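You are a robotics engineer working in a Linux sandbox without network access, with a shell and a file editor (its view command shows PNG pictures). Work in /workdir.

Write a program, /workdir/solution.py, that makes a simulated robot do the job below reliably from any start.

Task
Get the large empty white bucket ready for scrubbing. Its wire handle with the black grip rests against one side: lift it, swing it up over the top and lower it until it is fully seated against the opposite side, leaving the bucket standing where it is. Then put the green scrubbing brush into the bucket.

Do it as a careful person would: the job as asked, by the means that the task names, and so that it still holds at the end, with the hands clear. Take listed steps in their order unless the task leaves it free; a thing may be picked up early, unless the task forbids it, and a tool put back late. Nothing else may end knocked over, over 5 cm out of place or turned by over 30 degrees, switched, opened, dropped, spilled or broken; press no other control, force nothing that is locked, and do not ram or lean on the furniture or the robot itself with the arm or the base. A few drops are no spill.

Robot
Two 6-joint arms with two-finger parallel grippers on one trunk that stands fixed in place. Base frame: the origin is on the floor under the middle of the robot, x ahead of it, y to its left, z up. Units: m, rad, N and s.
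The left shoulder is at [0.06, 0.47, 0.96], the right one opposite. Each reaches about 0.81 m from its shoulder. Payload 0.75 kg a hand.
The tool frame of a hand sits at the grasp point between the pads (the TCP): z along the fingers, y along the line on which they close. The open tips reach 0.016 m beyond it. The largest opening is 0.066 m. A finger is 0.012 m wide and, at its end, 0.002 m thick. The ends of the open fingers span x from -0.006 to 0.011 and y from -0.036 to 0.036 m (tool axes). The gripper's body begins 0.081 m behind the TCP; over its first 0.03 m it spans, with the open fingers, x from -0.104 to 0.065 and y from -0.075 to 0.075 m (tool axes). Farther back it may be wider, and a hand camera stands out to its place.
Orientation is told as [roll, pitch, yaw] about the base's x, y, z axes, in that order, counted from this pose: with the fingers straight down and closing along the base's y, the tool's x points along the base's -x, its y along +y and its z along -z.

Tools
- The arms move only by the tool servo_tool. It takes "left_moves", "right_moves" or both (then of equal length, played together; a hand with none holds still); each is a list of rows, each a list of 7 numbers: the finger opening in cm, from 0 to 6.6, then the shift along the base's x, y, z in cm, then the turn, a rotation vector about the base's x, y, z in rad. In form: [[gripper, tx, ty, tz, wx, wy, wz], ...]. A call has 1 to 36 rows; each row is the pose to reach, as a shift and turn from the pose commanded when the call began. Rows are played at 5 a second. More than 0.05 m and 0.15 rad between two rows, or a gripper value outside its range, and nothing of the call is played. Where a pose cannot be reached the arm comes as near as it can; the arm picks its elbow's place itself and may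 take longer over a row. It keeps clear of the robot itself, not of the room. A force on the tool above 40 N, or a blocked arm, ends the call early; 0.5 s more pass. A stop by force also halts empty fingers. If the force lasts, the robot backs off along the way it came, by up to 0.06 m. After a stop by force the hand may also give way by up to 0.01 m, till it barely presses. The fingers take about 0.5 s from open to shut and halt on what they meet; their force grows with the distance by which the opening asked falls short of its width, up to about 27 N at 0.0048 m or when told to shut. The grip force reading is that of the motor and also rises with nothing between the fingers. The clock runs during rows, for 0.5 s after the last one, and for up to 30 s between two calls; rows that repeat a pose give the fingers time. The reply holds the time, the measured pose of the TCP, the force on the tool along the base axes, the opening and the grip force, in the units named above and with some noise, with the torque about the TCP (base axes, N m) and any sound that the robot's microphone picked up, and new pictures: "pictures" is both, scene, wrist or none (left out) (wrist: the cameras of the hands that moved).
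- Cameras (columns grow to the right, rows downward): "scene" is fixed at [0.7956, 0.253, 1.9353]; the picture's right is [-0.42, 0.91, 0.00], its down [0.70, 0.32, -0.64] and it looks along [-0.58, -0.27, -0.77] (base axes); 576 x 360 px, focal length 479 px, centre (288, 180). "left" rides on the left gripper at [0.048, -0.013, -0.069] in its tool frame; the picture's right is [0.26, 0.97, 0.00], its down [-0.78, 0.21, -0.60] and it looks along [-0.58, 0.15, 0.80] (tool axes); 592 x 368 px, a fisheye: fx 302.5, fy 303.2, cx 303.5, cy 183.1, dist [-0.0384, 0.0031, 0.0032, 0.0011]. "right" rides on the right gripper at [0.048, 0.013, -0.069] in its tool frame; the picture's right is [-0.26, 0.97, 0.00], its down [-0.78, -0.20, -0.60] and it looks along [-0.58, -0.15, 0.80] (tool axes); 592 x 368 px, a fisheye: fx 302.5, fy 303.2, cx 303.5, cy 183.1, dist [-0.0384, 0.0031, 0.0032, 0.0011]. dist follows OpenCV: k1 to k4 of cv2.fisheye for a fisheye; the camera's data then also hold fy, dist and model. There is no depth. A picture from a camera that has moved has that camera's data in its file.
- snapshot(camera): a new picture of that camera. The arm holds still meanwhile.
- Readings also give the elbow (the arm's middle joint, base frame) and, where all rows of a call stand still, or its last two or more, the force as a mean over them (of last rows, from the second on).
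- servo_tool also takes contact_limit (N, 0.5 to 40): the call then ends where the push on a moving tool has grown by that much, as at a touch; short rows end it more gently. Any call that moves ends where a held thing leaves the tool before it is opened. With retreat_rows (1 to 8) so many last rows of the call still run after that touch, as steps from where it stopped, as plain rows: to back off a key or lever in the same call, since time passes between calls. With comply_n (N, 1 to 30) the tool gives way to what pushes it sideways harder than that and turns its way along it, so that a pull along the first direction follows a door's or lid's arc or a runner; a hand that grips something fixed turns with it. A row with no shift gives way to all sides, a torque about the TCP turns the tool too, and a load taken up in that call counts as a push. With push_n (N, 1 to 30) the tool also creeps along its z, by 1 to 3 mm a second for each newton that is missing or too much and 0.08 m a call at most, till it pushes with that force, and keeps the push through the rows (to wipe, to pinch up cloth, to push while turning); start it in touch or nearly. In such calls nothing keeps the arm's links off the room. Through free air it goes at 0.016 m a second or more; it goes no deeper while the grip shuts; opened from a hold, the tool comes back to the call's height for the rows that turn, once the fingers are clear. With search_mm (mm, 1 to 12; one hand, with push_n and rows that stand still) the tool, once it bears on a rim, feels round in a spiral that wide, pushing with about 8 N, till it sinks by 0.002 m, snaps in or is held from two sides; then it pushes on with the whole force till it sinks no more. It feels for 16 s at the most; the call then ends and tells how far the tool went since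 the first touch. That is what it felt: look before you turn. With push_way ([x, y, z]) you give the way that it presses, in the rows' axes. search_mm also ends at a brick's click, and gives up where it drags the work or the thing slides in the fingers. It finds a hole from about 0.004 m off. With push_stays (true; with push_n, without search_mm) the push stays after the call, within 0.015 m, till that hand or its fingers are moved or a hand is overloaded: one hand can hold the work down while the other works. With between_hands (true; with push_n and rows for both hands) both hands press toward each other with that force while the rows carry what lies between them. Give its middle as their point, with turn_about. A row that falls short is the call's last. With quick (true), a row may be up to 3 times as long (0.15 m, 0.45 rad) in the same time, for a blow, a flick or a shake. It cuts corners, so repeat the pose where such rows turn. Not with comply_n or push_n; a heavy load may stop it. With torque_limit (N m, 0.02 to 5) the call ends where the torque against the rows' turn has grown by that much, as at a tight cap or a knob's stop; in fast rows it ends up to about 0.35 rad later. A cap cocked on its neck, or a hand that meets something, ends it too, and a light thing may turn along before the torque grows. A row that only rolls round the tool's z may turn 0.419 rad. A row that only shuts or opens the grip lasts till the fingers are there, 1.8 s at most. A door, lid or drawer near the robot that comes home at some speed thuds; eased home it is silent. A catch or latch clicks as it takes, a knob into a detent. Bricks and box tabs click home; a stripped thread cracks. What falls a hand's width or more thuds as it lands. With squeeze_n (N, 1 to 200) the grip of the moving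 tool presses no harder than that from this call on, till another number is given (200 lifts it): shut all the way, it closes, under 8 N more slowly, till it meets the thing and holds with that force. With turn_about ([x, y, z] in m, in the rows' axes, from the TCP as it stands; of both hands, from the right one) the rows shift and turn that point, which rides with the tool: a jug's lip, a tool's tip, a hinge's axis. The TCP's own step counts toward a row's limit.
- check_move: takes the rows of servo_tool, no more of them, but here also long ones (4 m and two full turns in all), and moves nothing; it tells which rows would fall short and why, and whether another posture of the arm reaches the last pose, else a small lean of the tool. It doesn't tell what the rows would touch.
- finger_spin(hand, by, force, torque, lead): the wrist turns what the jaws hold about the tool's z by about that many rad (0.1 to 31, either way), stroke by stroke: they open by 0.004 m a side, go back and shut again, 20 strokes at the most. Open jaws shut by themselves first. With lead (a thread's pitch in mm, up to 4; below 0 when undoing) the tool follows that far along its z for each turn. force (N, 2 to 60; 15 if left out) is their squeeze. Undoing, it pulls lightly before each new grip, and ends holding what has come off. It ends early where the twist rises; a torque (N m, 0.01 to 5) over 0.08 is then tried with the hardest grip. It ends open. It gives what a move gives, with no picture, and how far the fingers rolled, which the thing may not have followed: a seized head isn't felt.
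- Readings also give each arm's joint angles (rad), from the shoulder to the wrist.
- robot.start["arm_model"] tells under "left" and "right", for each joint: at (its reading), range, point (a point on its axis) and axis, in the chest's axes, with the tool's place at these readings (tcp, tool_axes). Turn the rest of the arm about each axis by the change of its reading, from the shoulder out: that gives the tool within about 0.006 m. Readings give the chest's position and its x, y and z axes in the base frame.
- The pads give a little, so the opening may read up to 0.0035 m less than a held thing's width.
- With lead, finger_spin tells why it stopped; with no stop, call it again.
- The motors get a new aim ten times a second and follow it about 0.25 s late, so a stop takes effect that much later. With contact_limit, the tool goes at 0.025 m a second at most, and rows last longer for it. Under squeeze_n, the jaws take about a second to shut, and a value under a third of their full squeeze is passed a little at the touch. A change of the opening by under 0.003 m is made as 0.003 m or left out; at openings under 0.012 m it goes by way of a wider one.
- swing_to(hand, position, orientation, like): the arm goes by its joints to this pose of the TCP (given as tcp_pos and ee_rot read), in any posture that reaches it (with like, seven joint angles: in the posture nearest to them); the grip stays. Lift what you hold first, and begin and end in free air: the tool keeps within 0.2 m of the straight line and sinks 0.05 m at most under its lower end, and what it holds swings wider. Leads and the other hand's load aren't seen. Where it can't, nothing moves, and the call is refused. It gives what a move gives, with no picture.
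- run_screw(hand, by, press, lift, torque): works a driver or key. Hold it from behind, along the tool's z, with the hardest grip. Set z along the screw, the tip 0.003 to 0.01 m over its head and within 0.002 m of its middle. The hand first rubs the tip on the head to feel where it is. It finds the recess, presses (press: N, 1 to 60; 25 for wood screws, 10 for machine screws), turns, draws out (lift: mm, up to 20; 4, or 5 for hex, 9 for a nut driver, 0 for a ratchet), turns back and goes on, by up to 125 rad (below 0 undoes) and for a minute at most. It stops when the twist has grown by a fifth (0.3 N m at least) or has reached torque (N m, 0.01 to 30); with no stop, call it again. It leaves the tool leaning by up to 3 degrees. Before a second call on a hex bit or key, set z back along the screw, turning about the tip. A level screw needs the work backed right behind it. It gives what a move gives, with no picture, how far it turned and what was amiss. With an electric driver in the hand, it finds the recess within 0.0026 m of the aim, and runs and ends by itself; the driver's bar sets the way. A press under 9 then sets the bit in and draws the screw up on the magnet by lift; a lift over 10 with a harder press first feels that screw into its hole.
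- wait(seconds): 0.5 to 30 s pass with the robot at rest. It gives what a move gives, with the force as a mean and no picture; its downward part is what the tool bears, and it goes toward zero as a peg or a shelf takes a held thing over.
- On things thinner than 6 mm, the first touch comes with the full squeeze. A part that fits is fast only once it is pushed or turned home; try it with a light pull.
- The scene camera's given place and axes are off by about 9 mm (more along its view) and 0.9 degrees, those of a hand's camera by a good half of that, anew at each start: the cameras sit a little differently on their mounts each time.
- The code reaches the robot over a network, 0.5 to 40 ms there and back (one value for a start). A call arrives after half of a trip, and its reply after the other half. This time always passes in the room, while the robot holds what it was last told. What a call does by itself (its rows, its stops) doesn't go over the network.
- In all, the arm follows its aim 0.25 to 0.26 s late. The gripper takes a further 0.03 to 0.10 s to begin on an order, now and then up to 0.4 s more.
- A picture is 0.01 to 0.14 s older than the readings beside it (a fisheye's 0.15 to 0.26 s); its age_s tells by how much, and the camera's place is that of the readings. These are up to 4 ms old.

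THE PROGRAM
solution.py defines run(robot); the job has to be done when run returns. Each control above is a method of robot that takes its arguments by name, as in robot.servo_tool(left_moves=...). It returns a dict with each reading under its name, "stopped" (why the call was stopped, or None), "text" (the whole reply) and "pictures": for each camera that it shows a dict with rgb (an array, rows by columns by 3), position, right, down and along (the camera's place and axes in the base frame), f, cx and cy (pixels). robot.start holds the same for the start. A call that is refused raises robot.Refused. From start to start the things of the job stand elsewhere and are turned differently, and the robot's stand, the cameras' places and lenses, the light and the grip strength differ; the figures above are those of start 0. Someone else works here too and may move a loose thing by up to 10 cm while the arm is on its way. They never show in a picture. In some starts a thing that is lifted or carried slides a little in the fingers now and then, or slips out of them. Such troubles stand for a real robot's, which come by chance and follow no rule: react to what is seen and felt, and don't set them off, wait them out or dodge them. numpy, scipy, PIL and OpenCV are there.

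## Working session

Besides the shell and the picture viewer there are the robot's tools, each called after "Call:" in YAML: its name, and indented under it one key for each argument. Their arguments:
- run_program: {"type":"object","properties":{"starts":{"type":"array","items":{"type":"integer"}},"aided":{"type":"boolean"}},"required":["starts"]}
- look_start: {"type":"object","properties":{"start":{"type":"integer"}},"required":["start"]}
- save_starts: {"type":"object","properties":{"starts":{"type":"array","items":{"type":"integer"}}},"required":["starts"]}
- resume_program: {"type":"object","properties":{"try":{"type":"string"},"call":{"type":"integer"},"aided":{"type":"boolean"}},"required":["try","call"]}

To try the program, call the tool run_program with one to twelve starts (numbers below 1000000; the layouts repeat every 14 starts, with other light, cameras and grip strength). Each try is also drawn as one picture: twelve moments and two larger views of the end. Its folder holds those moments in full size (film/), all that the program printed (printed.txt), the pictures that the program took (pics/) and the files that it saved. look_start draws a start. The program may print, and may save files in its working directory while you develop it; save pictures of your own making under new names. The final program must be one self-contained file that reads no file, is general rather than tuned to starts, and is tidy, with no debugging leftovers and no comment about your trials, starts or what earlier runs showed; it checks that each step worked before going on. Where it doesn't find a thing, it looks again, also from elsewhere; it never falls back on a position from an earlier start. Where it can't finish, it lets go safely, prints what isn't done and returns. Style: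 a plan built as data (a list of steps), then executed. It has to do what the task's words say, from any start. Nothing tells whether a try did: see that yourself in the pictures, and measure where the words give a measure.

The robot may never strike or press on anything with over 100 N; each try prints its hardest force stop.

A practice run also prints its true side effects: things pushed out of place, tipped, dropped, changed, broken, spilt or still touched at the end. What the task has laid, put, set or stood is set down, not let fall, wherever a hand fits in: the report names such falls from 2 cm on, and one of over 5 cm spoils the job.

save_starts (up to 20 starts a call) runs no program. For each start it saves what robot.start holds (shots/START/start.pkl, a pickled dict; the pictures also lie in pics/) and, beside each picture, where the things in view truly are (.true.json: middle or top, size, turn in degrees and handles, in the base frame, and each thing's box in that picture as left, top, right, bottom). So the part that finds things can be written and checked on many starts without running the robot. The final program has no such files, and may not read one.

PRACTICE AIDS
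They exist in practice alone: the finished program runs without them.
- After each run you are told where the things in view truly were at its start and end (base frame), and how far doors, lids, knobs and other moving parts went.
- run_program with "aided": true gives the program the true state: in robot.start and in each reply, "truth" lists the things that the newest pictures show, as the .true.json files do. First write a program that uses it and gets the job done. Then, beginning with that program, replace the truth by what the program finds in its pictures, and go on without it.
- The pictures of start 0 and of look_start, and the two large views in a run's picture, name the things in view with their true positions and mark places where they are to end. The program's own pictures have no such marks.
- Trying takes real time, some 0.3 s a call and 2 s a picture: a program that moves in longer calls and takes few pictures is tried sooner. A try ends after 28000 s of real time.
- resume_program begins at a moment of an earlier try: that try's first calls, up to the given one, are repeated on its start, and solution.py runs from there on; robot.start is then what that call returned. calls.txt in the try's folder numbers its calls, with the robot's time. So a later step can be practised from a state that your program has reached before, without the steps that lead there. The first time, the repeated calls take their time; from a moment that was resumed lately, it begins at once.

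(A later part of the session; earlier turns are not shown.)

```bash
cd /workdir && sed -n 330,800p solution.py
```

```text
        if not self._play(np.clip(aims[:, :6], JOINT_LOW + 0.005, JOINT_HIGH - 0.005), aims[:, 6]):
            return False
        left_over = np.clip(self.read_q - rows[-1, :6], -0.008, 0.008)
        self.learnt_lag += 0.3 * left_over * np.array([moved > 0.003, moved < -0.003])
        return True

    def swing(self, q):
        """One short hop with swing_to, which also fixes the commanded pose; False if it was stopped."""
        q = q - self.error
        tcp, axes = forward(self.hand, q)[:2]
        self.reading = self.robot.swing_to(
            hand=self.hand, position=tcp.tolist(),
            orientation=Rotation.from_matrix(axes @ FINGERS_DOWN).as_euler('xyz').tolist(),
            like=np.insert(q * READING_SIGN[self.hand], 2, 0).tolist())
        self.adrift = bool(self.reading['stopped'])
        self.aim = self.read_q if self.adrift else q
        return not self.adrift

    def anchor(self):
        """At first and after a stop the commanded pose is only roughly known: commands the posture as it is."""
        if self.adrift:
            with suppress(self.robot.Refused):
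                self.swing(self.q)

    def travel(self, goal, clearance, carrying_cost=None):
        """Goes to a posture through free air, gently with a load; where the wrist is nearly straight, it swings."""
        for margin in (0.03, 0.018):
            free = free_of(clearance, margin, np.array([self.q, goal]))
            corners = plan_path(self.q, goal, free, carrying_cost or joint_length)
            if corners is not None:
                break
        else:
            raise Trouble(f'the {self.hand} arm finds no free way')
        if carrying_cost:
            corners = ease_path(corners, free, carrying_cost)
        path, step = joint_line(corners, 0.02)[1:], 0.02 if carrying_cost else 0.03
        straight = abs(path[:, 4] - self.error[4]) < 0.1
        for part in np.split(np.arange(len(path)), np.flatnonzero(np.diff(straight)) + 1):
            if straight[part[0]]:
                done = self.swing(path[min(part[-1] + 1, len(path) - 1)])
            else:
                done = self.follow(path[part], step)
            if not done or abs(self.q - path[part[-1]]).max() > 0.2:
                raise self.fell_short()

    def trace(self, tcp, axes, step=0.01, gaps=None):
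        """Follows tool poses that lie close together, with the wrist bent as it is now."""
        path, room = inverse(self.hand, tcp, axes, np.sign(self.q[4]))
        if room.min() < -0.05 or abs(np.diff(np.vstack([self.q, path]), axis=0)).max() > 0.6:
            raise Trouble(f'a pose is beyond the {self.hand} arm')
        if not self.follow(path, step, gaps):
            raise self.fell_short()

    def move(self, tcp, axes, step=0.01, within=None):
        """Goes straight to a tool pose; with a tolerance, it corrects what is left a few times."""
        for _ in range(3):
            here, now = self.pose
            part = np.linspace(0, 1, 11)[1:, None]
            between = Rotation.from_rotvec(part * to_rotvec(axes @ now.T)).as_matrix() @ now
            self.trace(here + (tcp - here) * part, between, step)
            if within is None or norm(self.pose[0] - tcp) < within:
                break

    def grip(self, gap):
        """Opens or shuts the fingers where the hand is; a stop may halt them on the way, so it then asks again."""
        if not any(self._play(np.array([self.aim] * 3), np.full(3, gap)) for _ in range(3)):
            raise self.fell_short()


# ----------------------------------------------------------------------------
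# Cameras and the fitting of outlines
# ----------------------------------------------------------------------------
class Lens:
    """Maps between camera axes and pixels, for a pinhole or a fisheye."""

    def __init__(self, picture):
        self.focal = np.array([picture['f'], picture.get('fy', picture['f'])])
        self.centre = np.array([picture['cx'], picture['cy']])
        self.dist = picture['dist'] if picture.get('model') == 'fisheye' else None

    def _warp(self, angle):
        return angle * np.polyval([*self.dist[::-1], 1], angle * angle)

    def pixels(self, p):
        if self.dist is None:
            return p[..., :2] / np.maximum(p[..., 2:], 1e-6) * self.focal + self.centre
        r = norm(p[..., :2]) + 1e-12
        return p[..., :2] * (self._warp(np.arctan2(r, p[..., 2])) / r)[..., None] * self.focal + self.centre

    def rays(self, pixels):
        m = (pixels - self.centre) / self.focal
        r = norm(m)[..., None]
        angle = np.arctan(r) if self.dist is None else r.copy()
        for _ in range(0 if self.dist is None else 8):
            angle -= self._warp(angle) - r
        return np.concatenate([unit(m) * np.sin(angle), np.cos(angle)], -1)


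def sample(image, pixels):
    flat = pixels.reshape(-1, 2).astype(np.float32)
    grid = np.vstack([flat, np.zeros((-len(flat) % 1024, 2), np.float32)]).reshape(-1, 1024, 2)
    values = cv2.remap(image, grid, None, cv2.INTER_LINEAR, borderMode=cv2.BORDER_REPLICATE)
    return values.reshape(-1, *image.shape[2:])[:len(flat)].reshape(pixels.shape[:-1] + image.shape[2:])


def even_tones(rgb):
    """Smoothed picture in which an edge in the shade counts about as much as one in the light."""
    return cv2.GaussianBlur(np.sqrt(rgb.astype(np.float32) + 8) / 5, (0, 0), 0.7)


def edges_across(image, pixels, normals, reach, polarity):
    """Offsets and strengths of the best edges along each normal (polarity 1: brighter ahead, 0: either way)."""
    s = np.arange(-reach - 1, reach + 1.01, 0.5)
    line = pixels[:, None] + s[:, None] * normals[:, None]
    sideways = (normals[:, ::-1] * [-1, 1])[:, None]
    values = sum(sample(image, line + k * sideways) for k in (-2, -0.7, 0.7, 2)) / 4
    step = values[:, 2:] - values[:, :-2]
    step = np.where(polarity[:, None] * step.mean(-1) < 0, 0, np.sqrt((step * step).mean(-1)))
    a, b, c = step[:, :-2], step[:, 1:-1], step[:, 2:]
    peaks = np.where((b >= a) & (b > c), b, 0)
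    offsets = s[2:-2] + 0.5 * np.clip(0.5 * (a - c) / np.minimum(a - 2 * b + c, -1e-9), -1, 1)
    strongest = np.argsort(-peaks, 1)[:, :7]
    peaks = np.take_along_axis(peaks, strongest, 1)
    return np.take_along_axis(offsets, strongest, 1), np.clip((peaks - 0.006) / (peaks + 0.025), 0, 1)


@dataclass
class Fit:
    """quality: the share of an outline that lies on edges; support: its evidence, for comparing guesses."""
    x: np.ndarray
    information: np.ndarray
    quality: float = 0.0
    support: float = -np.inf


def guess_steps(step, cov, slope, offsets, strength, weight, sigma, count=300):
    """Draws changes of the parameters by pairing a few points with edges, each in keeping with those before it."""
    rng, chance = np.random.default_rng(0), weight * strength.max(1) + 1e-9
    steps, cov = np.tile(step, (count, 1)), np.tile(cov, (count, 1, 1))
    for i in rng.choice(len(slope), (14, count), p=chance / chance.sum()):
        gain = apply(cov, slope[i])
        variance = (gain * slope[i]).sum(1) + sigma ** 2
        misses = offsets[i] - (steps * slope[i]).sum(1)[:, None]
        odds = strength[i] * np.exp(-0.25 * misses ** 2 / variance[:, None])
        miss = misses[np.arange(count), (odds / rng.exponential(size=odds.shape)).argmax(1)]
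        share = gain * ((odds.max(1) > 0.05) / variance)[:, None]
        steps += share * miss[:, None]
        cov -= share[:, :, None] * gain[:, None]
    return steps


def align(image, blind, outline, project, mean, information, reaches, start=None):
    """Finds the parameters that lay an outline on a picture's edges, given a Gaussian prior.

    outline(x) gives points, the steps between them, polarities and weights; project(x, points) gives pixels.
    """
    x, size = np.array(mean if start is None else start), len(mean)
    for reach in reaches:
        points, tangents, polarity, weight = outline(x)
        pixels = project(x, points)
        seen = (sample(blind, pixels) < 0.5) & (weight > 0)
        if seen.sum() < 12:
            return Fit(mean, information)
        points, tangents, polarity, weight, pixels = (v[seen] for v in (points, tangents, polarity, weight, pixels))
        along = (project(x, points + tangents * 0.01) - pixels) * 100
        normals, weight = unit(along)[:, ::-1] * [1, -1], weight * np.minimum(norm(along) / 4, 1.5)
        offsets, strength = edges_across(image, pixels, normals, reach, polarity)
        strength *= sample(blind, pixels[:, None] + offsets[..., None] * normals[:, None]) < 0.5
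        slope = np.stack([((project(x + e * 1e-5, points) - pixels) * normals).sum(1) * 1e5 for e in np.eye(size)], 1)
        pull = information @ (mean - x)

        def judge(steps, sigma):
            match = strength * np.exp(-0.5 * (((steps @ slope.T)[..., None] - offsets) / sigma) ** 2)
            away = x + steps - mean
            return match.max(-1) @ weight - 0.5 * ((away @ information) * away).sum(1), match

        sigma, steps = max(0.8, reach / 14), np.zeros((1, size))
        if reach > 3:
            guesses = guess_steps(mean - x, np.linalg.inv(information), slope, offsets, strength, weight, sigma)
            steps = np.vstack([steps, guesses[np.argsort(-judge(guesses, 1.5 * sigma)[0])[:24]]])
        for s in sigma * np.array([2.5, 2, 1.5, 1.2, 1, 1, 1]):
            match = judge(steps, s)[1]
            w = match.max(-1) * weight / s ** 2
            hessian = (slope.T * w[:, None]) @ slope + information
            target = offsets[np.arange(len(points)), match.argmax(-1)]
            steps = np.linalg.solve(hessian, ((w * target) @ slope + pull)[..., None])[..., 0]
        score, match = judge(steps, sigma)
        top = score.argmax()
        x = x + steps[top]
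    return Fit(x, hessian[top], match[top].max(-1) @ weight / weight.sum(), score[top] - 0.3 * weight.sum())


# ----------------------------------------------------------------------------
# The hand cameras, placed by the fingertips that they see
# ----------------------------------------------------------------------------
def finger_edges(side, gap):
    """Front and rear corner of a fingertip, and the directions of the edges that run back from them."""
    return (np.array([0.0088, side * (gap / 2 + 0.0022), 0.016]), np.array([-0.001, side * gap / 2, 0.016]),
            np.array([0.207, side * 0.418, -1]), np.array([-0.36, side * 0.1, -1]))


def finger_outline(gap):
    points, tangents = [], []
    for side in (-1, 1):
        front, rear, front_way, rear_way = finger_edges(side, gap)
        points += [front + np.linspace(0.002, 0.022, 12)[:, None] * front_way,
                   rear + np.linspace(0.002, 0.008, 8)[:, None] * X,
                   rear + np.linspace(0.003, 0.035, 12)[:, None] * rear_way]
        tangents += [np.tile(side * front_way, (12, 1)), np.tile(side * X, (8, 1)), np.tile(-side * rear_way, (12, 1))]
    return np.vstack(points), 0.0013 * np.vstack(tangents), np.ones(64), np.ones(64)


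def nominal_mount(hand):
    side = np.sign(SHOULDER[hand][1])
    axes = frame([-0.577, 0.153 * side, 0.802], np.cross([-0.577, 0.153 * side, 0.802], [0.256 * side, 0.967, 0]))
    return np.array([0.048, -0.013 * side, -0.069]), axes


def shifted(pose, change):
    return pose[0] + change[:3], from_rotvec(change[3:]) @ pose[1]


def find_mount(hand, picture, gap):
    """Position and axes of a hand's camera in the tool frame, and how well its picture shows them."""
    lens, mount = Lens(picture), nominal_mount(hand)
    information = np.diag([0, 0, 0, 1, 1, 1]) / 0.005 ** 2
    information[:3, :3] = mount[1] @ np.diag(np.array([0.0032, 0.0032, 0.008]) ** -2) @ mount[1].T

    def project(x, points):
        position, axes = shifted(mount, x)
        return lens.pixels((points - position) @ axes)

    fit = align(even_tones(picture['rgb']), np.zeros(picture['rgb'].shape[:2], np.float32),
                lambda x: finger_outline(gap), project, np.zeros(6), information, (36, 16, 6, 3))
    return shifted(mount, fit.x), fit.quality


def blind_spots(lens, shape, mount=None, gap=None):
    """1 at the picture's border and, for a hand's camera, where the fingers are in the way."""
    blind = np.zeros(shape, np.uint8)
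    if mount is not None:
        back = np.linspace(0, 0.075, 10)[:, None]
        for side in (-1, 1):
            front, rear, front_way, rear_way = finger_edges(side, gap)
            edge = np.vstack([front + back[::-1] * front_way, rear + back * rear_way])
            edge = lens.pixels((edge - mount[0]) @ mount[1])
            far = shape[1] / 2 + side * 600
            corners = np.vstack([edge, [[edge[-1, 0], 600], [far, 600], [far, edge[0, 1]]]])
            cv2.fillPoly(blind, [corners.round().astype(np.int32)], 1)
        blind[norm(np.indices(shape)[::-1].transpose(1, 2, 0) - lens.centre) > 300] = 1
        blind = cv2.dilate(blind, np.ones((9, 9), np.uint8))
    blind[:2] = blind[-2:] = blind[:, :2] = blind[:, -2:] = 1
    return blind.astype(np.float32)


# ----------------------------------------------------------------------------
# The bucket, in its own frame: origin under its middle, x toward the side
# where the grip rests at first (the spout is opposite), y along the hinge
# ----------------------------------------------------------------------------
HINGE_HEIGHT, WIRE_RADIUS, WIRE_THICKNESS = 0.245, 0.1466, 0.0018
GRIP_RADIUS, GRIP_HALF_LENGTH, GRIP_THICKNESS, GRIP_END = 0.146, 0.042, 0.0103, 0.0086
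BEAD_RADIUS, BEAD_HEIGHT, BEAD_SIZE = 0.1375, 0.2618, np.array([0.0027, 0.0027, 0.0035])
LIP_RADIUS, LIP_HEIGHT = 0.139, 0.2534
SPOUT_DEPTH, SPOUT_WIDTH = 0.0102, 0.4425
RESTING, SEATED = -0.052, np.pi + 0.052


def handle_axes(angle):
    """Directions from the hinge to the grip, and in which the grip moves as the handle's angle grows."""
    c, s = np.cos(angle), np.sin(angle)
    return np.stack([c, 0 * c, s], -1), np.stack([-s, 0 * c, c], -1)


def in_sight(points, eye, inset):
    """Whether the line from each point to the eye misses the bucket's body, taken as a solid."""
    way = eye - points
    steps = np.minimum(np.geomspace(0.004, 0.32, 28), norm(way)[:, None])
    p = points[:, None] + unit(way)[:, None] * steps[..., None]
    z = p[..., 2]
    radius = np.where(z > LIP_HEIGHT, RIM_RADIUS, FOOT_RADIUS + WALL_SLOPE * z)
    return ~((norm(p[..., :2]) < radius - inset) & (z > 0) & (z < BUCKET_HEIGHT - inset)).any(1)


def wall_sides(eye):
    """Outward directions (..., 2, 3) at which the wall turns away from an eye, and whether it does at all."""
    spread = np.arccos(np.clip((FOOT_RADIUS + WALL_SLOPE * eye[..., 2]) / norm(eye[..., :2]), -1, 1))
    azimuth = np.arctan2(eye[..., 1], eye[..., 0])[..., None] + spread[..., None] * [-1, 1]
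    return turn(2, azimuth)[..., 0], spread > 0.2


def body_outline(eye):
    """Parts of the body's outline as seen from an eye: points, steps to the next point, and weights."""
    def spout(a):
        return SPOUT_DEPTH * np.clip(1 - abs(wrap(a - np.pi)) / SPOUT_WIDTH, 0, 1) ** 1.22

    azimuth, pitch = np.linspace(-np.pi, np.pi, 120, endpoint=False, retstep=True)
    out = turn(2, azimuth)[..., 0]
    around = np.cross(Z, out) * pitch * BEAD_RADIUS
    along = around + out * (spout(azimuth + pitch / 2) - spout(azimuth - pitch / 2))[:, None]
    bead = out * (BEAD_RADIUS + spout(azimuth))[:, None] + BEAD_HEIGHT * Z
    skin = BEAD_SIZE * unit(BEAD_SIZE * np.cross(along, eye - bead))
    lip = out * (LIP_RADIUS + spout(azimuth))[:, None] + LIP_HEIGHT * Z
    foot = out[::2] * FOOT_RADIUS + 0.002 * Z
    near = out @ eye > RIM_RADIUS
    steep = eye[2] - BEAD_HEIGHT > 2 * (out @ eye - RIM_RADIUS)
    parts = [(bead - skin, along, 1.0 * near),
             (bead + skin, along, np.where(near, 0.7 * steep, in_sight(bead + skin, eye, 0.003))),
             (lip, along, 0.7 * (near & ~steep)),
             (foot, 1.5 * around[::2], 0.7 * in_sight(foot, eye, 0.001))]
    sides, seen = wall_sides(eye)
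    for side in sides:
        way = side * WALL_SLOPE + Z
        parts.append((side * FOOT_RADIUS + np.arange(0.015, 0.225, 0.01)[:, None] * way, 0.01 * way, 1.0 * seen))
    return parts


def handle_outline(eye):
    """Parts of the outline of the handle at angle 0, about its hinge."""
    middle = X * GRIP_RADIUS
    across = unit(np.cross(eye - middle, Y))
    toward = np.cross(Y, across)
    along, arc = np.linspace(-0.9, 0.9, 14)[:, None], np.linspace(-1.2, 1.2, 8)[:, None]
    parts = []
    for side in (-1, 1):
        thickness = GRIP_THICKNESS + (GRIP_END - GRIP_THICKNESS) * along ** 2
        parts.append((middle + along * GRIP_HALF_LENGTH * Y + side * thickness * across, 0.006 * Y, 1.5))
        end = middle + side * GRIP_HALF_LENGTH * Y
        bulge = -toward * np.sign((eye - end) @ Y * side) * np.sign((eye - end) @ toward)
        parts.append((end + GRIP_END * (np.sin(arc) * across + np.cos(arc) * bulge),
                      0.003 * (np.cos(arc) * across - np.sin(arc) * bulge), 2.0))
        wire = turn(2, side * np.linspace(0.36, 1.4, 24))[..., 0] * WIRE_RADIUS
        way = np.cross(Z, unit(wire)) * 0.0066
        parts += [(wire + k * WIRE_THICKNESS * unit(np.cross(way, eye - wire)), way, 0.6) for k in (-1, 1)]
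    return parts


def bucket_outline(eye, angle, handle_weight=1.0):
    """Outline for align; a fourth coordinate of 1 marks points that are given about the handle's hinge."""
    raised = turn(1, -angle)
    parts = [(p, t, w, 0) for p, t, w in body_outline(eye)]
    parts += [(p, t, w * handle_weight * in_sight(p @ raised.T + HINGE_HEIGHT * Z, eye, 0), 1)
              for p, t, w in handle_outline((eye - HINGE_HEIGHT * Z) @ raised)]
    points = np.vstack([np.c_[p, np.full(len(p), mark)] for p, _, _, mark in parts])
    steps = np.vstack([np.c_[t + 0 * p, np.zeros(len(p))] for p, t, _, _ in parts])
    return points, steps, np.zeros(len(points)), np.concatenate([w + 0 * p[:, 0] for p, _, w, _ in parts])


def posed(points, angle):
    """Points of bucket_outline in the bucket's frame."""
    return np.where(points[:, 3:] > 0, points[:, :3] @ turn(1, angle) + HINGE_HEIGHT * Z, points[:, :3])


def bucket_candidates(view, errors, count=6):
    """Places on the bench, best first, at which a bucket's rim and sides would lie on the picture's edges."""
    grid = np.stack(np.meshgrid(np.arange(0.22, 0.72, 0.006), np.arange(-0.4, 0.4, 0.006), TABLE), -1).reshape(-1, 3)
    out = turn(2, np.linspace(0, 2 * np.pi, 40, endpoint=False))[..., 0]
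    sides = np.repeat(wall_sides(view.pose(errors)[0] - grid)[0], 7, axis=1)
    ways = sides * WALL_SLOPE + Z
    points = grid[:, None] + np.hstack([out * RIM_RADIUS + BEAD_HEIGHT * Z + 0 * grid[:, None],
                                        sides * FOOT_RADIUS + ways * np.tile(np.linspace(0.03, 0.2, 7), 2)[:, None]])
    pixels = view.pixels(errors, points)
    along = unit(view.pixels(errors, points + 1e-3 * np.hstack([np.cross(Z, out) + 0 * grid[:, None], ways])) - pixels)
    blur = max(1.5, 0.005 * view.lens.focal[0] / norm(view.pose(errors)[0] - [0.45, 0, 1.1]))
    smooth = cv2.GaussianBlur(view.tones.mean(2), (0, 0), blur)
    slope = sample(np.dstack(np.gradient(smooth)[::-1]) * (1 - view.blind[..., None]) * blur, pixels)
    across = abs(slope[..., 0] * along[..., 1] - slope[..., 1] * along[..., 0])
    score = (across / (norm(slope) + 1e-9)) ** 6 * across / (across + 0.03)
    score = score.sum(1)
    found = []
    for _ in range(count):
        found.append(grid[score.argmax(), :2])
        score[norm(grid[:, :2] - found[-1]) < 0.025] = 0
    return found


# ----------------------------------------------------------------------------
# What is known: one Gaussian over the errors of the joints and the scene
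# camera, the bucket's place and turn, and the handle's angle
# ----------------------------------------------------------------------------
ERRORS = {'left': np.arange(0, 6), 'right': np.arange(6, 12), 'scene': np.arange(12, 18)}
PLACE, HEADING, HANDLE = np.arange(18, 20), 20, 21
JOINT_ERROR = np.array([0.016, 0.02, 0.02, 0.04, 0.045, 0.04])
BENCH_MIDDLE = (0.45, 0.0)  # where the hands look for the bucket if the scene's picture doesn't show it


class View:
    """A picture, and its camera's pose as a function of that camera's errors."""

    def __init__(self, picture, arm=None, mount=None):
        self.rgb, self.lens = picture['rgb'], Lens(picture)
        self.name = arm.hand if arm else 'scene'
        self.q, self.mount = arm and arm.read_q, mount
        self.given = np.array(picture['position']), frame(picture['along'], picture['down'])
        self.tones = even_tones(self.rgb)
        self.green, self.is_green = greenness(self.rgb)
        self.blind = blind_spots(self.lens, self.rgb.shape[:2], mount, arm and arm.opening)

    def pose(self, errors):
        if self.name == 'scene':
            return shifted(self.given, errors)
        tcp, axes = forward(self.name, self.q + errors)[:2]
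        return tcp + axes @ self.mount[0], axes @ self.mount[1]

    def pixels(self, errors, points):
        position, axes = self.pose(errors)
        return self.lens.pixels((points - position) @ axes)


class Belief:
    def __init__(self):
        self.mean = np.zeros(22)
        self.mean[PLACE], self.mean[HANDLE] = BENCH_MIDDLE, RESTING
        self.cov = np.diag(np.r_[JOINT_ERROR, JOINT_ERROR, [0.007] * 3, [0.01] * 3, 0.03, 0.03, 0.2, 0.005] ** 2)
        self.last_q = {}
        self.quality, self.support = 0.0, -np.inf

    @property
    def centre(self):
        return self.mean[PLACE]

    def to_world(self, points, axes=np.eye(3)):
        """Carries points and axes from the bucket's frame to the base frame."""
        heading = turn(2, self.mean[HEADING])
        return points @ heading.T + np.r_[self.centre, TABLE], heading @ axes

    def wire(self, places):
        """Points of the handle's wire in the base frame, at these angles from its grip."""
        flat = turn(2, places)[..., 0] * WIRE_RADIUS
        return self.to_world(flat @ turn(1, self.mean[HANDLE]) + HINGE_HEIGHT * Z)[0]

    def loosen(self, index, sigma):
        self.cov[index, index] += np.square(sigma)

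    def supposing(self, index, mean, sigma):
        """A copy in which some values are set anew."""
        new = copy.deepcopy(self)
        new.mean[index] = mean
        new.cov[index] = new.cov[:, index] = 0
        new.loosen(index, sigma)
        return new

    def note(self, view):
        """Lets the joints' errors drift with the way that the arm has come since its last picture."""
        if view.name != 'scene':
            way = norm(view.q - self.last_q.get(view.name, view.q))
            self.last_q[view.name] = view.q
            self.loosen(ERRORS[view.name], JOINT_ERROR * min(0.05 + 0.25 * way, 0.55))

    def seeing(self, view, reaches=(24, 12, 6, 3), handle_weight=1.0, start=None):
        """A copy that has taken in the bucket's outline in a picture."""
        index = np.r_[ERRORS[view.name], PLACE, HEADING, HANDLE]

        def outline(x):
            eye = (view.pose(x[:6])[0] - [x[6], x[7], TABLE]) @ turn(2, x[8])
            return bucket_outline(eye, x[9], handle_weight)

        def project(x, points):
            return view.pixels(x[:6], posed(points, x[9]) @ turn(2, x[8]).T + [x[6], x[7], TABLE])

        before = self.cov[np.ix_(index, index)]
        prior = np.linalg.inv(before)
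        fit = align(view.tones, view.blind, outline, project, self.mean[index], prior, reaches,
                    (start or self).mean[index])
        gain = self.cov[:, index] @ prior
        new = copy.deepcopy(self)
        new.mean += gain @ (fit.x - self.mean[index])
        new.cov += gain @ (np.linalg.inv(prior + (fit.information - prior) / 6) - before) @ gain.T
        new.quality, new.support = fit.quality, fit.support
        return new
```

View /workdir/runs/054_start7010/film.png

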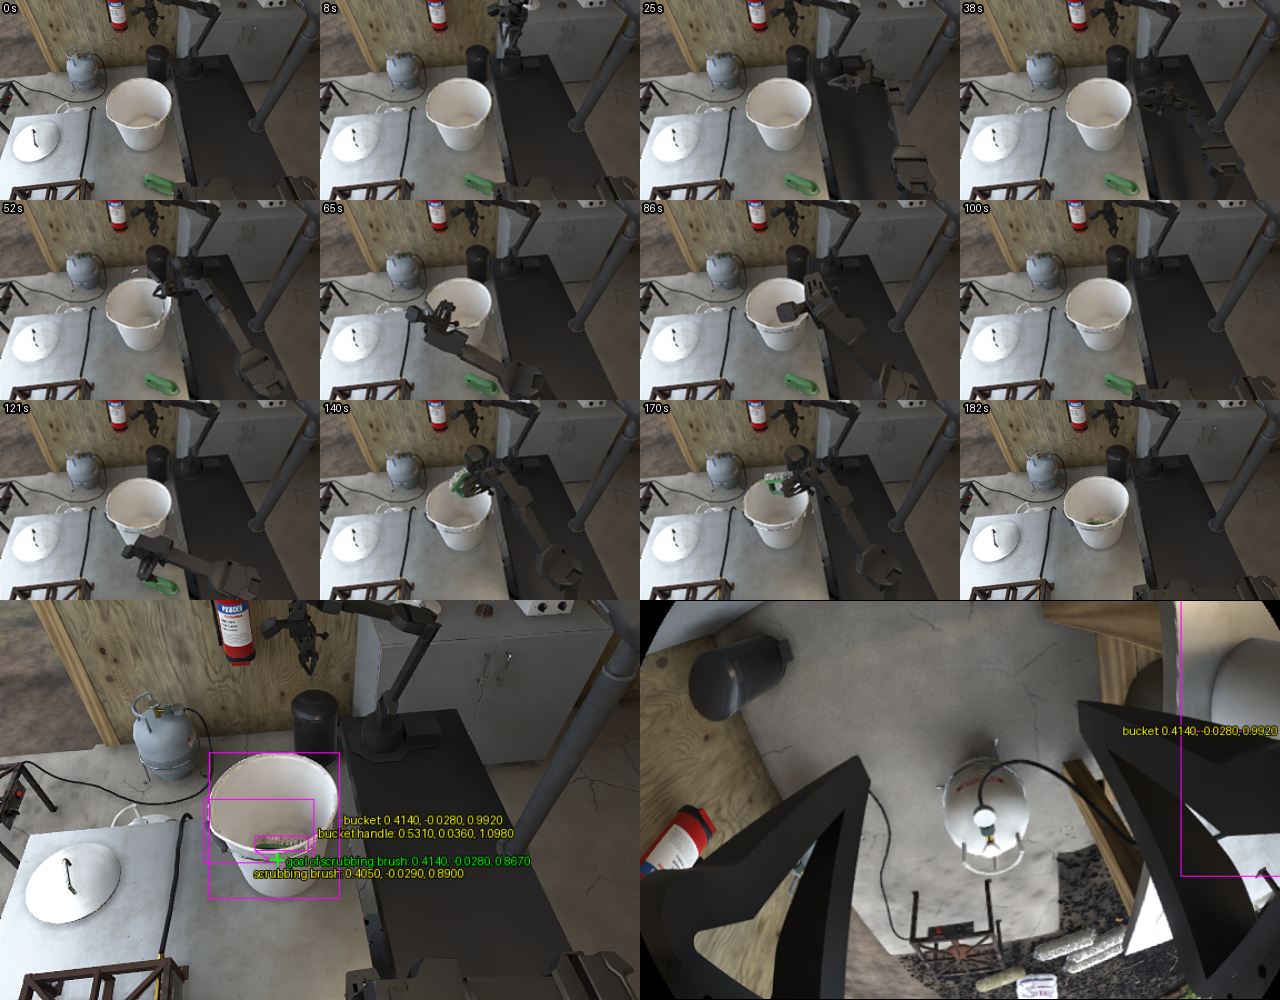

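```bash
cd /workdir && ls runs/054_start7010 runs/054_start7010/pics runs/054_start7010/film && tail -45 runs/054_start7010/calls.txt | cut -c1-260 && cat runs/054_start7010/printed.txt
```

```text
runs/054_start7010:
calls.txt
film
film.png
pics
printed.txt
solution.py

runs/054_start7010/film:
00_0s.png
01_8s.png
02_25s.png
03_38s.png
04_52s.png
05_65s.png
06_86s.png
07_100s.png
08_121s.png
09_140s.png
10_170s.png
11_182s.png

runs/054_start7010/pics:
000_left.json
000_left.png
000_right.json
000_right.png
000_scene.json
000_scene.png
004_scene.json
004_scene.png
008_right.json
008_right.png
014_left.json
014_left.png
019_left.json
019_left.png
024_left.json
024_left.png
035_left.json
035_left.png
039_left.json
039_left.png
043_left.json
043_left.png
046_left.json
046_left.png
050_left.json
050_left.png
053_left.json
053_left.png
060_left.json
060_left.png
067_left.json
067_left.png
071_left.json
071_left.png
076_right.json
076_right.png
080_scene.json
080_scene.png
083_left.json
083_left.png
087_left.json
087_left.png
090_left.json
090_left.png
095_left.json
095_left.png
100_left.json
100_left.png
104_left.json
104_left.png
106_left.json
106_left.png
110_left.json
110_left.png
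113_left.json
113_left.png
119_left.json
119_left.png
127_left.json
127_left.png
63 98.8 s servo_tool
64 99.8 s wait
65 99.8 s snapshot
66 101.7 s servo_tool
67 102.7 s wait
68 102.7 s snapshot
69 120.6 s servo_tool
70 121.6 s wait
71 121.6 s snapshot
72 123.3 s servo_tool
73 124.3 s wait
74 124.4 s snapshot
75 125.7 s servo_tool
76 127.3 s servo_tool
77 128.3 s wait
78 128.3 s snapshot
79 129.0 s servo_tool
80 130.4 s servo_tool
81 131.9 s servo_tool
82 132.9 s wait
83 132.9 s snapshot
84 140.3 s servo_tool
85 141.3 s wait
86 141.3 s snapshot
87 142.6 s wait
88 142.6 s snapshot
89 143.7 s servo_tool
90 146.5 s servo_tool
91 147.5 s wait
92 147.5 s snapshot
93 148.7 s wait
94 148.7 s snapshot
95 149.9 s servo_tool
96 156.9 s servo_tool
97 157.6 s servo_tool
98 158.6 s wait
99 158.6 s snapshot
100 160.0 s servo_tool
101 162.3 s servo_tool
102 169.9 s servo_tool
103 171.2 s servo_tool
104 176.9 s servo_tool
105 177.9 s wait
106 177.9 s snapshot
107 182.4 s servo_tool
Done: the handle is seated on the other side and the brush is in the bucket.
```

```bash
cd /workdir && cat src/g_carry.py src/z_run.py
```

```text
# ----------------------------------------------------------------------------
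# Getting the brush to the bucket's floor. A grasp is the tool's pose in the
# brush's frame; the hand that picks it up may have to pass it to the other.
# ----------------------------------------------------------------------------
BUCKET_FLOOR = TABLE - 0.002  # a little under the true floor, so that the brush surely bears on it
AJAR, STAND_OFF = 0.046, 0.10
OFFSETS, TILTS = np.arange(-0.11, 0.081, 0.007), np.arange(-0.3, 1.3, 0.045)


@dataclass
class Grasp:
    hand: str
    pose: tuple
    gap: float
    cost: float = 0.0

    def tool(self, brush, back=0.0):
        """The tool's pose so far back on its way in, on which it nods to keep the brush before its camera."""
        nod, eye = turn(1, 3.2 * np.asarray(back)), nominal_mount(self.hand)[0]
        return chained(chained(brush, self.pose), (eye - nod @ eye - np.multiply.outer(back, Z), nod))

    def spheres(self, back=0.0):
        hand, (tcp, axes) = hand_spheres(self.hand, self.gap), self.tool((np.zeros(3), np.eye(3)), back)
        return hand[:, :3] @ axes.T + tcp, hand[:, 3]


def bar_grasps(rolls):
    """Grasps from above near either end of the bar, with the fingers leaning toward its middle."""
    tilts = np.radians([0, 15, 30, 45, 58])
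    for hand, roll, end, tilt, facing in itertools.product(OTHER, rolls, (-1, 1), tilts, (-1, 1)):
        axes = turn(0, roll) @ frame([-end * np.sin(tilt), 0, -np.cos(tilt)], facing * Y)
        yield Grasp(hand, (end * 0.028 * X - axes @ [0.003, 0, -0.003], axes), 0.056, 0.3 * tilt + 10 * abs(roll))


def back_grasps(side):
    """Grasps of back and bristles from one side (the sign of its y), with a finger in the arch."""
    tilts = np.radians(np.arange(-45, 46, 15))
    for hand, lean, tilt, facing in itertools.product(OTHER, (-0.3, 0, 0.28), tilts, (-1, 1)):
        axes = turn(0, -side * (np.pi / 2 + lean)) @ frame([np.sin(tilt), 0, -np.cos(tilt)], facing * Y)
        yield Grasp(hand, ([0.005, side * 0.018, -0.0565] - 0.003 * axes[:, 0], axes), 0.062, tilt ** 2 + 5 * abs(lean))


def shortfall(value, least, ample):
    """A cost that is 0 from an ample value on, 1 at the least value that will do, and infinite below that."""
    return np.where(value < least, np.inf, (np.maximum(ample - value, 0) / (ample - least)) ** 2)


def reach_cost(grasp, brush, centre, margin):
    """Cost of coming up to the brush (at any number of poses) for this grasp."""
    back = np.array([0, STAND_OFF / 2, STAND_OFF]).reshape((3,) + (1,) * (brush[0].ndim - 1))
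    q, room = inverse(grasp.hand, *grasp.tool(brush, back), 1)
    cost = np.array(shortfall(room.min(0), 0.1, 0.45) + shortfall(-abs(np.diff(q, axis=0)).max((0, -1)), -0.8, -0.35))
    usable = np.isfinite(cost)
    centres, radii = arm_spheres(grasp.hand, q[:, usable], hand_spheres(grasp.hand, grasp.gap)[:12])
    clear = (np.minimum(room_distance(centres), bucket_distance(centres, centre)) - radii).min((0, -1))
    cost[usable] += shortfall(clear, margin, margin + 0.04)
    return cost


def poses_in_bucket(hand, held, centre, facing, heights, offsets=OFFSETS[:, None], tilts=TILTS):
    """Tool poses in the plane through shoulder and bucket, with the held brush's lowest point at these heights."""
    away = unit(np.r_[centre - SHOULDER[hand][:2], 0])
    sideways = facing * np.cross(Z, away)
    axes = frame(np.sin(tilts)[:, None] * away - np.cos(tilts)[:, None] * Z, sideways)
    corners = (held[0] + BRUSH_CORNERS @ held[1].T) @ np.swapaxes(axes, 1, 2)
    tcp = (np.r_[centre, BUCKET_FLOOR] + offsets[..., None] * away - (corners[0] @ sideways).mean() * 0.7 * sideways
           + (heights - corners[..., 2].min(1))[..., None] * Z)
    return tcp, np.broadcast_to(axes, tcp.shape + (3,)), tcp[..., None, :] + corners


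def cost_in_bucket(hand, centre, tcp, axes, corners):
    q, room = inverse(hand, tcp, axes, 1)
    cost = shortfall(room, 0.03, 0.2) + shortfall(bucket_distance(corners, centre, hollow=True).min(-1), 0.003, 0.016)
    usable = np.isfinite(cost)
    centres, radii = arm_spheres(hand, q[usable], hand_spheres(hand, AJAR))
    cost[usable] += 1.5 * shortfall((bucket_distance(centres, centre, hollow=True) - radii).min(-1), 0.006, 0.025)
    return cost


def release_costs(hand, held, centre, facing, heights):
    """Cost of letting go at each height, offset and tilt, mostly by how far the brush's middle would sink."""
    tcp, axes, corners = poses_in_bucket(hand, held, centre, facing, heights[:, None, None])
    at_rest = BUCKET_FLOOR + np.where(stands(axes @ held[1]), 0.04, 0.024)
    sinks = (tcp + axes @ (held[0] + held[1] @ BRUSH_MIDDLE))[..., 2] - at_rest
    cost = cost_in_bucket(hand, centre, tcp, axes, corners)
    return cost + 6 * shortfall(-sinks, -0.045, 0.0) + 50 * heights[:, None, None], cost


def plan_descent(hand, held, centre):
    """Cost and tool poses of the best way from above the rim to where the brush is let go."""
    heights, ways = np.arange(0, BUCKET_HEIGHT + 0.045, 0.008), []
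    for facing in (-1, 1):
        if not np.isfinite(release_costs(hand, held, centre, facing, heights[:5])[0]).any():
            continue
        ending, passing = release_costs(hand, held, centre, facing, heights)
        total = 0.1 * passing
        for level in range(len(heights) - 2, -1, -1):
            total[level] += minimum_filter(total[level + 1], 3, mode='nearest')
        cells = [np.unravel_index((total + ending).argmin(), total.shape)]
        cost, grid = (total + ending).min(), np.indices(total.shape[1:])
        for level in range(cells[0][0] + 1, len(heights)):
            apart = abs(grid - np.reshape(cells[-1][1:], (2, 1, 1)))
            choice = np.where(apart.max(0) > 1, np.inf, total[level] + 1e-3 * apart.sum(0))
            cells.append((level, *np.unravel_index(choice.argmin(), choice.shape)))
        level, offset, tilt = np.array(cells[::-1]).T
        offset, tilt = (np.r_[uniform_filter1d(v, 3)[:-1], v[-1]] for v in (OFFSETS[offset], TILTS[tilt]))
        ways.append((cost, poses_in_bucket(hand, held, centre, facing, heights[level], offset, tilt)[:2]))
    return min(ways, key=lambda way: way[0], default=(np.inf, None))


def hands_apart(giver, taker):
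    """Least distance between two hands at the brush, as either comes or goes."""
    pairs = [(giver.spheres(a), taker.spheres(b)) for a, b in ((0, 0), (0.03, 0), (0.07, 0), (0, 0.03), (0, 0.07))]
    return min((sphere_distance(first[0], *second) - first[1]).min() for first, second in pairs)


def plan_meeting(giver, taker, centre):
    """Cost and pose of the brush at which two hands can both hold it, low and above the bench if they can."""
    places = np.array(list(itertools.product(np.arange(0.3, 0.5, 0.045), np.arange(-0.14, 0.28, 0.035),
                                             np.arange(1.0, 1.4, 0.06))))
    places = places[bucket_distance(places, centre) > 0.1]
    yaw, roll, pitch = np.array(list(itertools.product(np.arange(16) * np.pi / 8, np.arange(-4, 5) * 0.4,
                                                       (-0.4, 0, 0.4)))).T
    axes = turn(2, yaw) @ turn(1, pitch) @ turn(0, roll)
    cost = 6 * fall_risk(places[:, None] + axes @ BRUSH_MIDDLE, centre) + 0.3 * (1 - axes[:, 2, 2])
    for grasp in (giver, taker):
        wrists = places[:, None] + axes @ (grasp.pose[0] - HAND * grasp.pose[1][:, 2])
        cost += shortfall(UPPER_ARM + FOREARM - norm(wrists - SHOULDER[grasp.hand]), 0.021, 0.04)
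    for grasp in (giver, taker):
        i, j = np.nonzero(np.isfinite(cost))
        cost[i, j] += reach_cost(grasp, (places[i], axes[j]), centre, 0.025)
    i, j = np.nonzero(np.isfinite(cost))
    postures = {grasp.hand: inverse(grasp.hand, *grasp.tool((places[i], axes[j])), 1)[0] for grasp in (giver, taker)}
    first, second = (arm_spheres(hand, q, np.zeros((0, 4)))[0] for hand, q in postures.items())
    cost[i, j] += shortfall(norm(first[:, None] - second[:, :, None]).min((1, 2)), 0.12, 0.18)
    i, j = np.unravel_index(cost.argmin(), cost.shape)
    return cost[i, j], (places[i], axes[j])


def placing_grasps(centre):
    """Grasps of either hand from which it can set the brush down in the bucket, with what that costs."""
    grasps = list(bar_grasps([0]))
    for grasp in grasps:
        grasp.cost = plan_descent(grasp.hand, inverted(grasp.pose), centre)[0]
    return [grasp for grasp in grasps if np.isfinite(grasp.cost)]


def plan_passing(givers, takers, centre):
    """The cheapest way from one of some grasps to one of others: cost, both grasps and the pose at which they meet."""
    pairs = [(giver.cost + taker.cost + 0.5 + shortfall(hands_apart(giver, taker), 0.008, 0.02), giver, taker)
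             for giver in givers for taker in takers if giver.hand != taker.hand]
    ways = [(np.inf, None, None, None)]
    for cost, giver, taker in sorted(pairs, key=lambda pair: pair[0])[:30]:
        if cost + 1.5 < min(way[0] for way in ways):
            extra, meeting = plan_meeting(giver, taker, centre)
            ways.append((cost + extra, giver, taker, meeting))
    return min(ways, key=lambda way: way[0])


def choose_pick(brush, centre, takers):
    """The grasp with which to take the brush off the bench, judged by the whole way to the bucket's floor."""
    grasps = list(bar_grasps([0, -0.45, 0.45]) if stands(brush[1]) else back_grasps(np.sign(brush[1][2, 1])))
    for grasp in grasps:
        grasp.cost += reach_cost(grasp, brush, centre, 0.008)
    grasps = sorted((grasp for grasp in grasps if np.isfinite(grasp.cost)), key=lambda grasp: grasp.cost)[:30]
    ways = [(grasp.cost + plan_descent(grasp.hand, inverted(grasp.pose), centre)[0], grasp) for grasp in grasps]
    cost, grasp = min(ways + [plan_passing(grasps, takers, centre)[:2]], key=lambda way: way[0])
    if not np.isfinite(cost):
        raise Trouble('there is no way to take the brush from where it lies to the floor of the bucket')
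    return grasp


def plan_laying_aside(grasp, centre):
    """A pose at which a hand can leave the brush on the free part of the bench."""
    options = [((x, y, TABLE + height), turn(2, yaw) @ turn(0, roll))
               for x in np.arange(0.35, 0.52, 0.04) for y in np.arange(0.05, 0.36, 0.04)
               for yaw in np.arange(16) * np.pi / 8 for roll, height, _ in RESTING_WAYS
               if norm(centre - (x, y)) > 0.22]
    places, axes = map(np.array, zip(*options))
    cost = reach_cost(grasp, (places, axes), centre, 0.008) + 5 * abs(places[:, 0] - 0.42) + (1 - axes[:, 2, 2])
    if not np.isfinite(cost.min()):
        raise Trouble('there is no free place on the bench within reach')
    return places[cost.argmin()], axes[cost.argmin()]


# ----------------------------------------------------------------------------
# The plan, and carrying it out
# ----------------------------------------------------------------------------
@dataclass
class Step:
    """An action that checks its own result; the step to go back to if it fails; and when it isn't needed."""
    what: str
    action: Callable
    retry_from: str = None
    unless: Callable = None


PLAN = [
    Step('get the arms ready', Job.get_ready),
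    Step('find the bucket', Job.find_bucket),
    Step('reach for the handle', Job.reach_for_wire, 'find the bucket', Job.handle_is_down),
    Step('lift the handle', Job.lift_handle, 'find the bucket', Job.handle_is_down),
    Step('swing the handle over the top', Job.swing_over, 'find the bucket', Job.handle_is_down),
    Step('lower the handle till it is seated', Job.lower_handle, 'find the bucket', Job.handle_is_down),
    Step('see the handle seated', Job.check_handle, 'find the bucket', Job.brush_is_taken),
    Step('find the brush', Job.find_brush, None, Job.brush_is_taken),
    Step('pick up the brush', Job.pick_up_brush, 'find the brush', Job.brush_is_taken),
    Step('get the brush into the better hand', Job.pass_brush, 'find the brush', Job.brush_is_in),
    Step('bring the brush over the bucket', Job.bring_over_bucket, 'find the bucket', Job.brush_is_in),
    Step('set the brush down in the bucket', Job.set_down_brush, 'find the bucket', Job.brush_is_in),
    Step('see the brush in the bucket', Job.check_brush, 'find the brush', Job.brush_is_in),
    Step('take the hands clear', Job.clear_hands),
]
TRIES_PER_STEP = 7


def attempt(job, what, action):
    """Runs an action of the job; if it fails, prints why and gives False."""
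    try:
        action(job)
        return True
    except (Trouble, job.robot.Refused, np.linalg.LinAlgError) as trouble:
        print(f'Could not {what}: {trouble}.')
        return False


def run(robot):
    job, names, failures = Job(robot), [step.what for step in PLAN], Counter()
    index = 0
    while index < len(PLAN):
        step = PLAN[index]
        if (step.unless and step.unless(job)) or attempt(job, step.what, step.action):
            index += 1
            continue
        failures[step.what] += 1
        attempt(job, 'back off', Job.back_off)
        if failures[step.what] == TRIES_PER_STEP:
            if job.holder:
                attempt(job, 'lay the brush aside', Job.lay_brush_aside)
            attempt(job, 'take the hands clear', Job.clear_hands)
            print('Not done: ' + '; '.join(names[index:]) + '.')
            return
        index = names.index(step.retry_from or step.what)
    print('Done: the handle is seated on the other side and the brush is in the bucket.')
```

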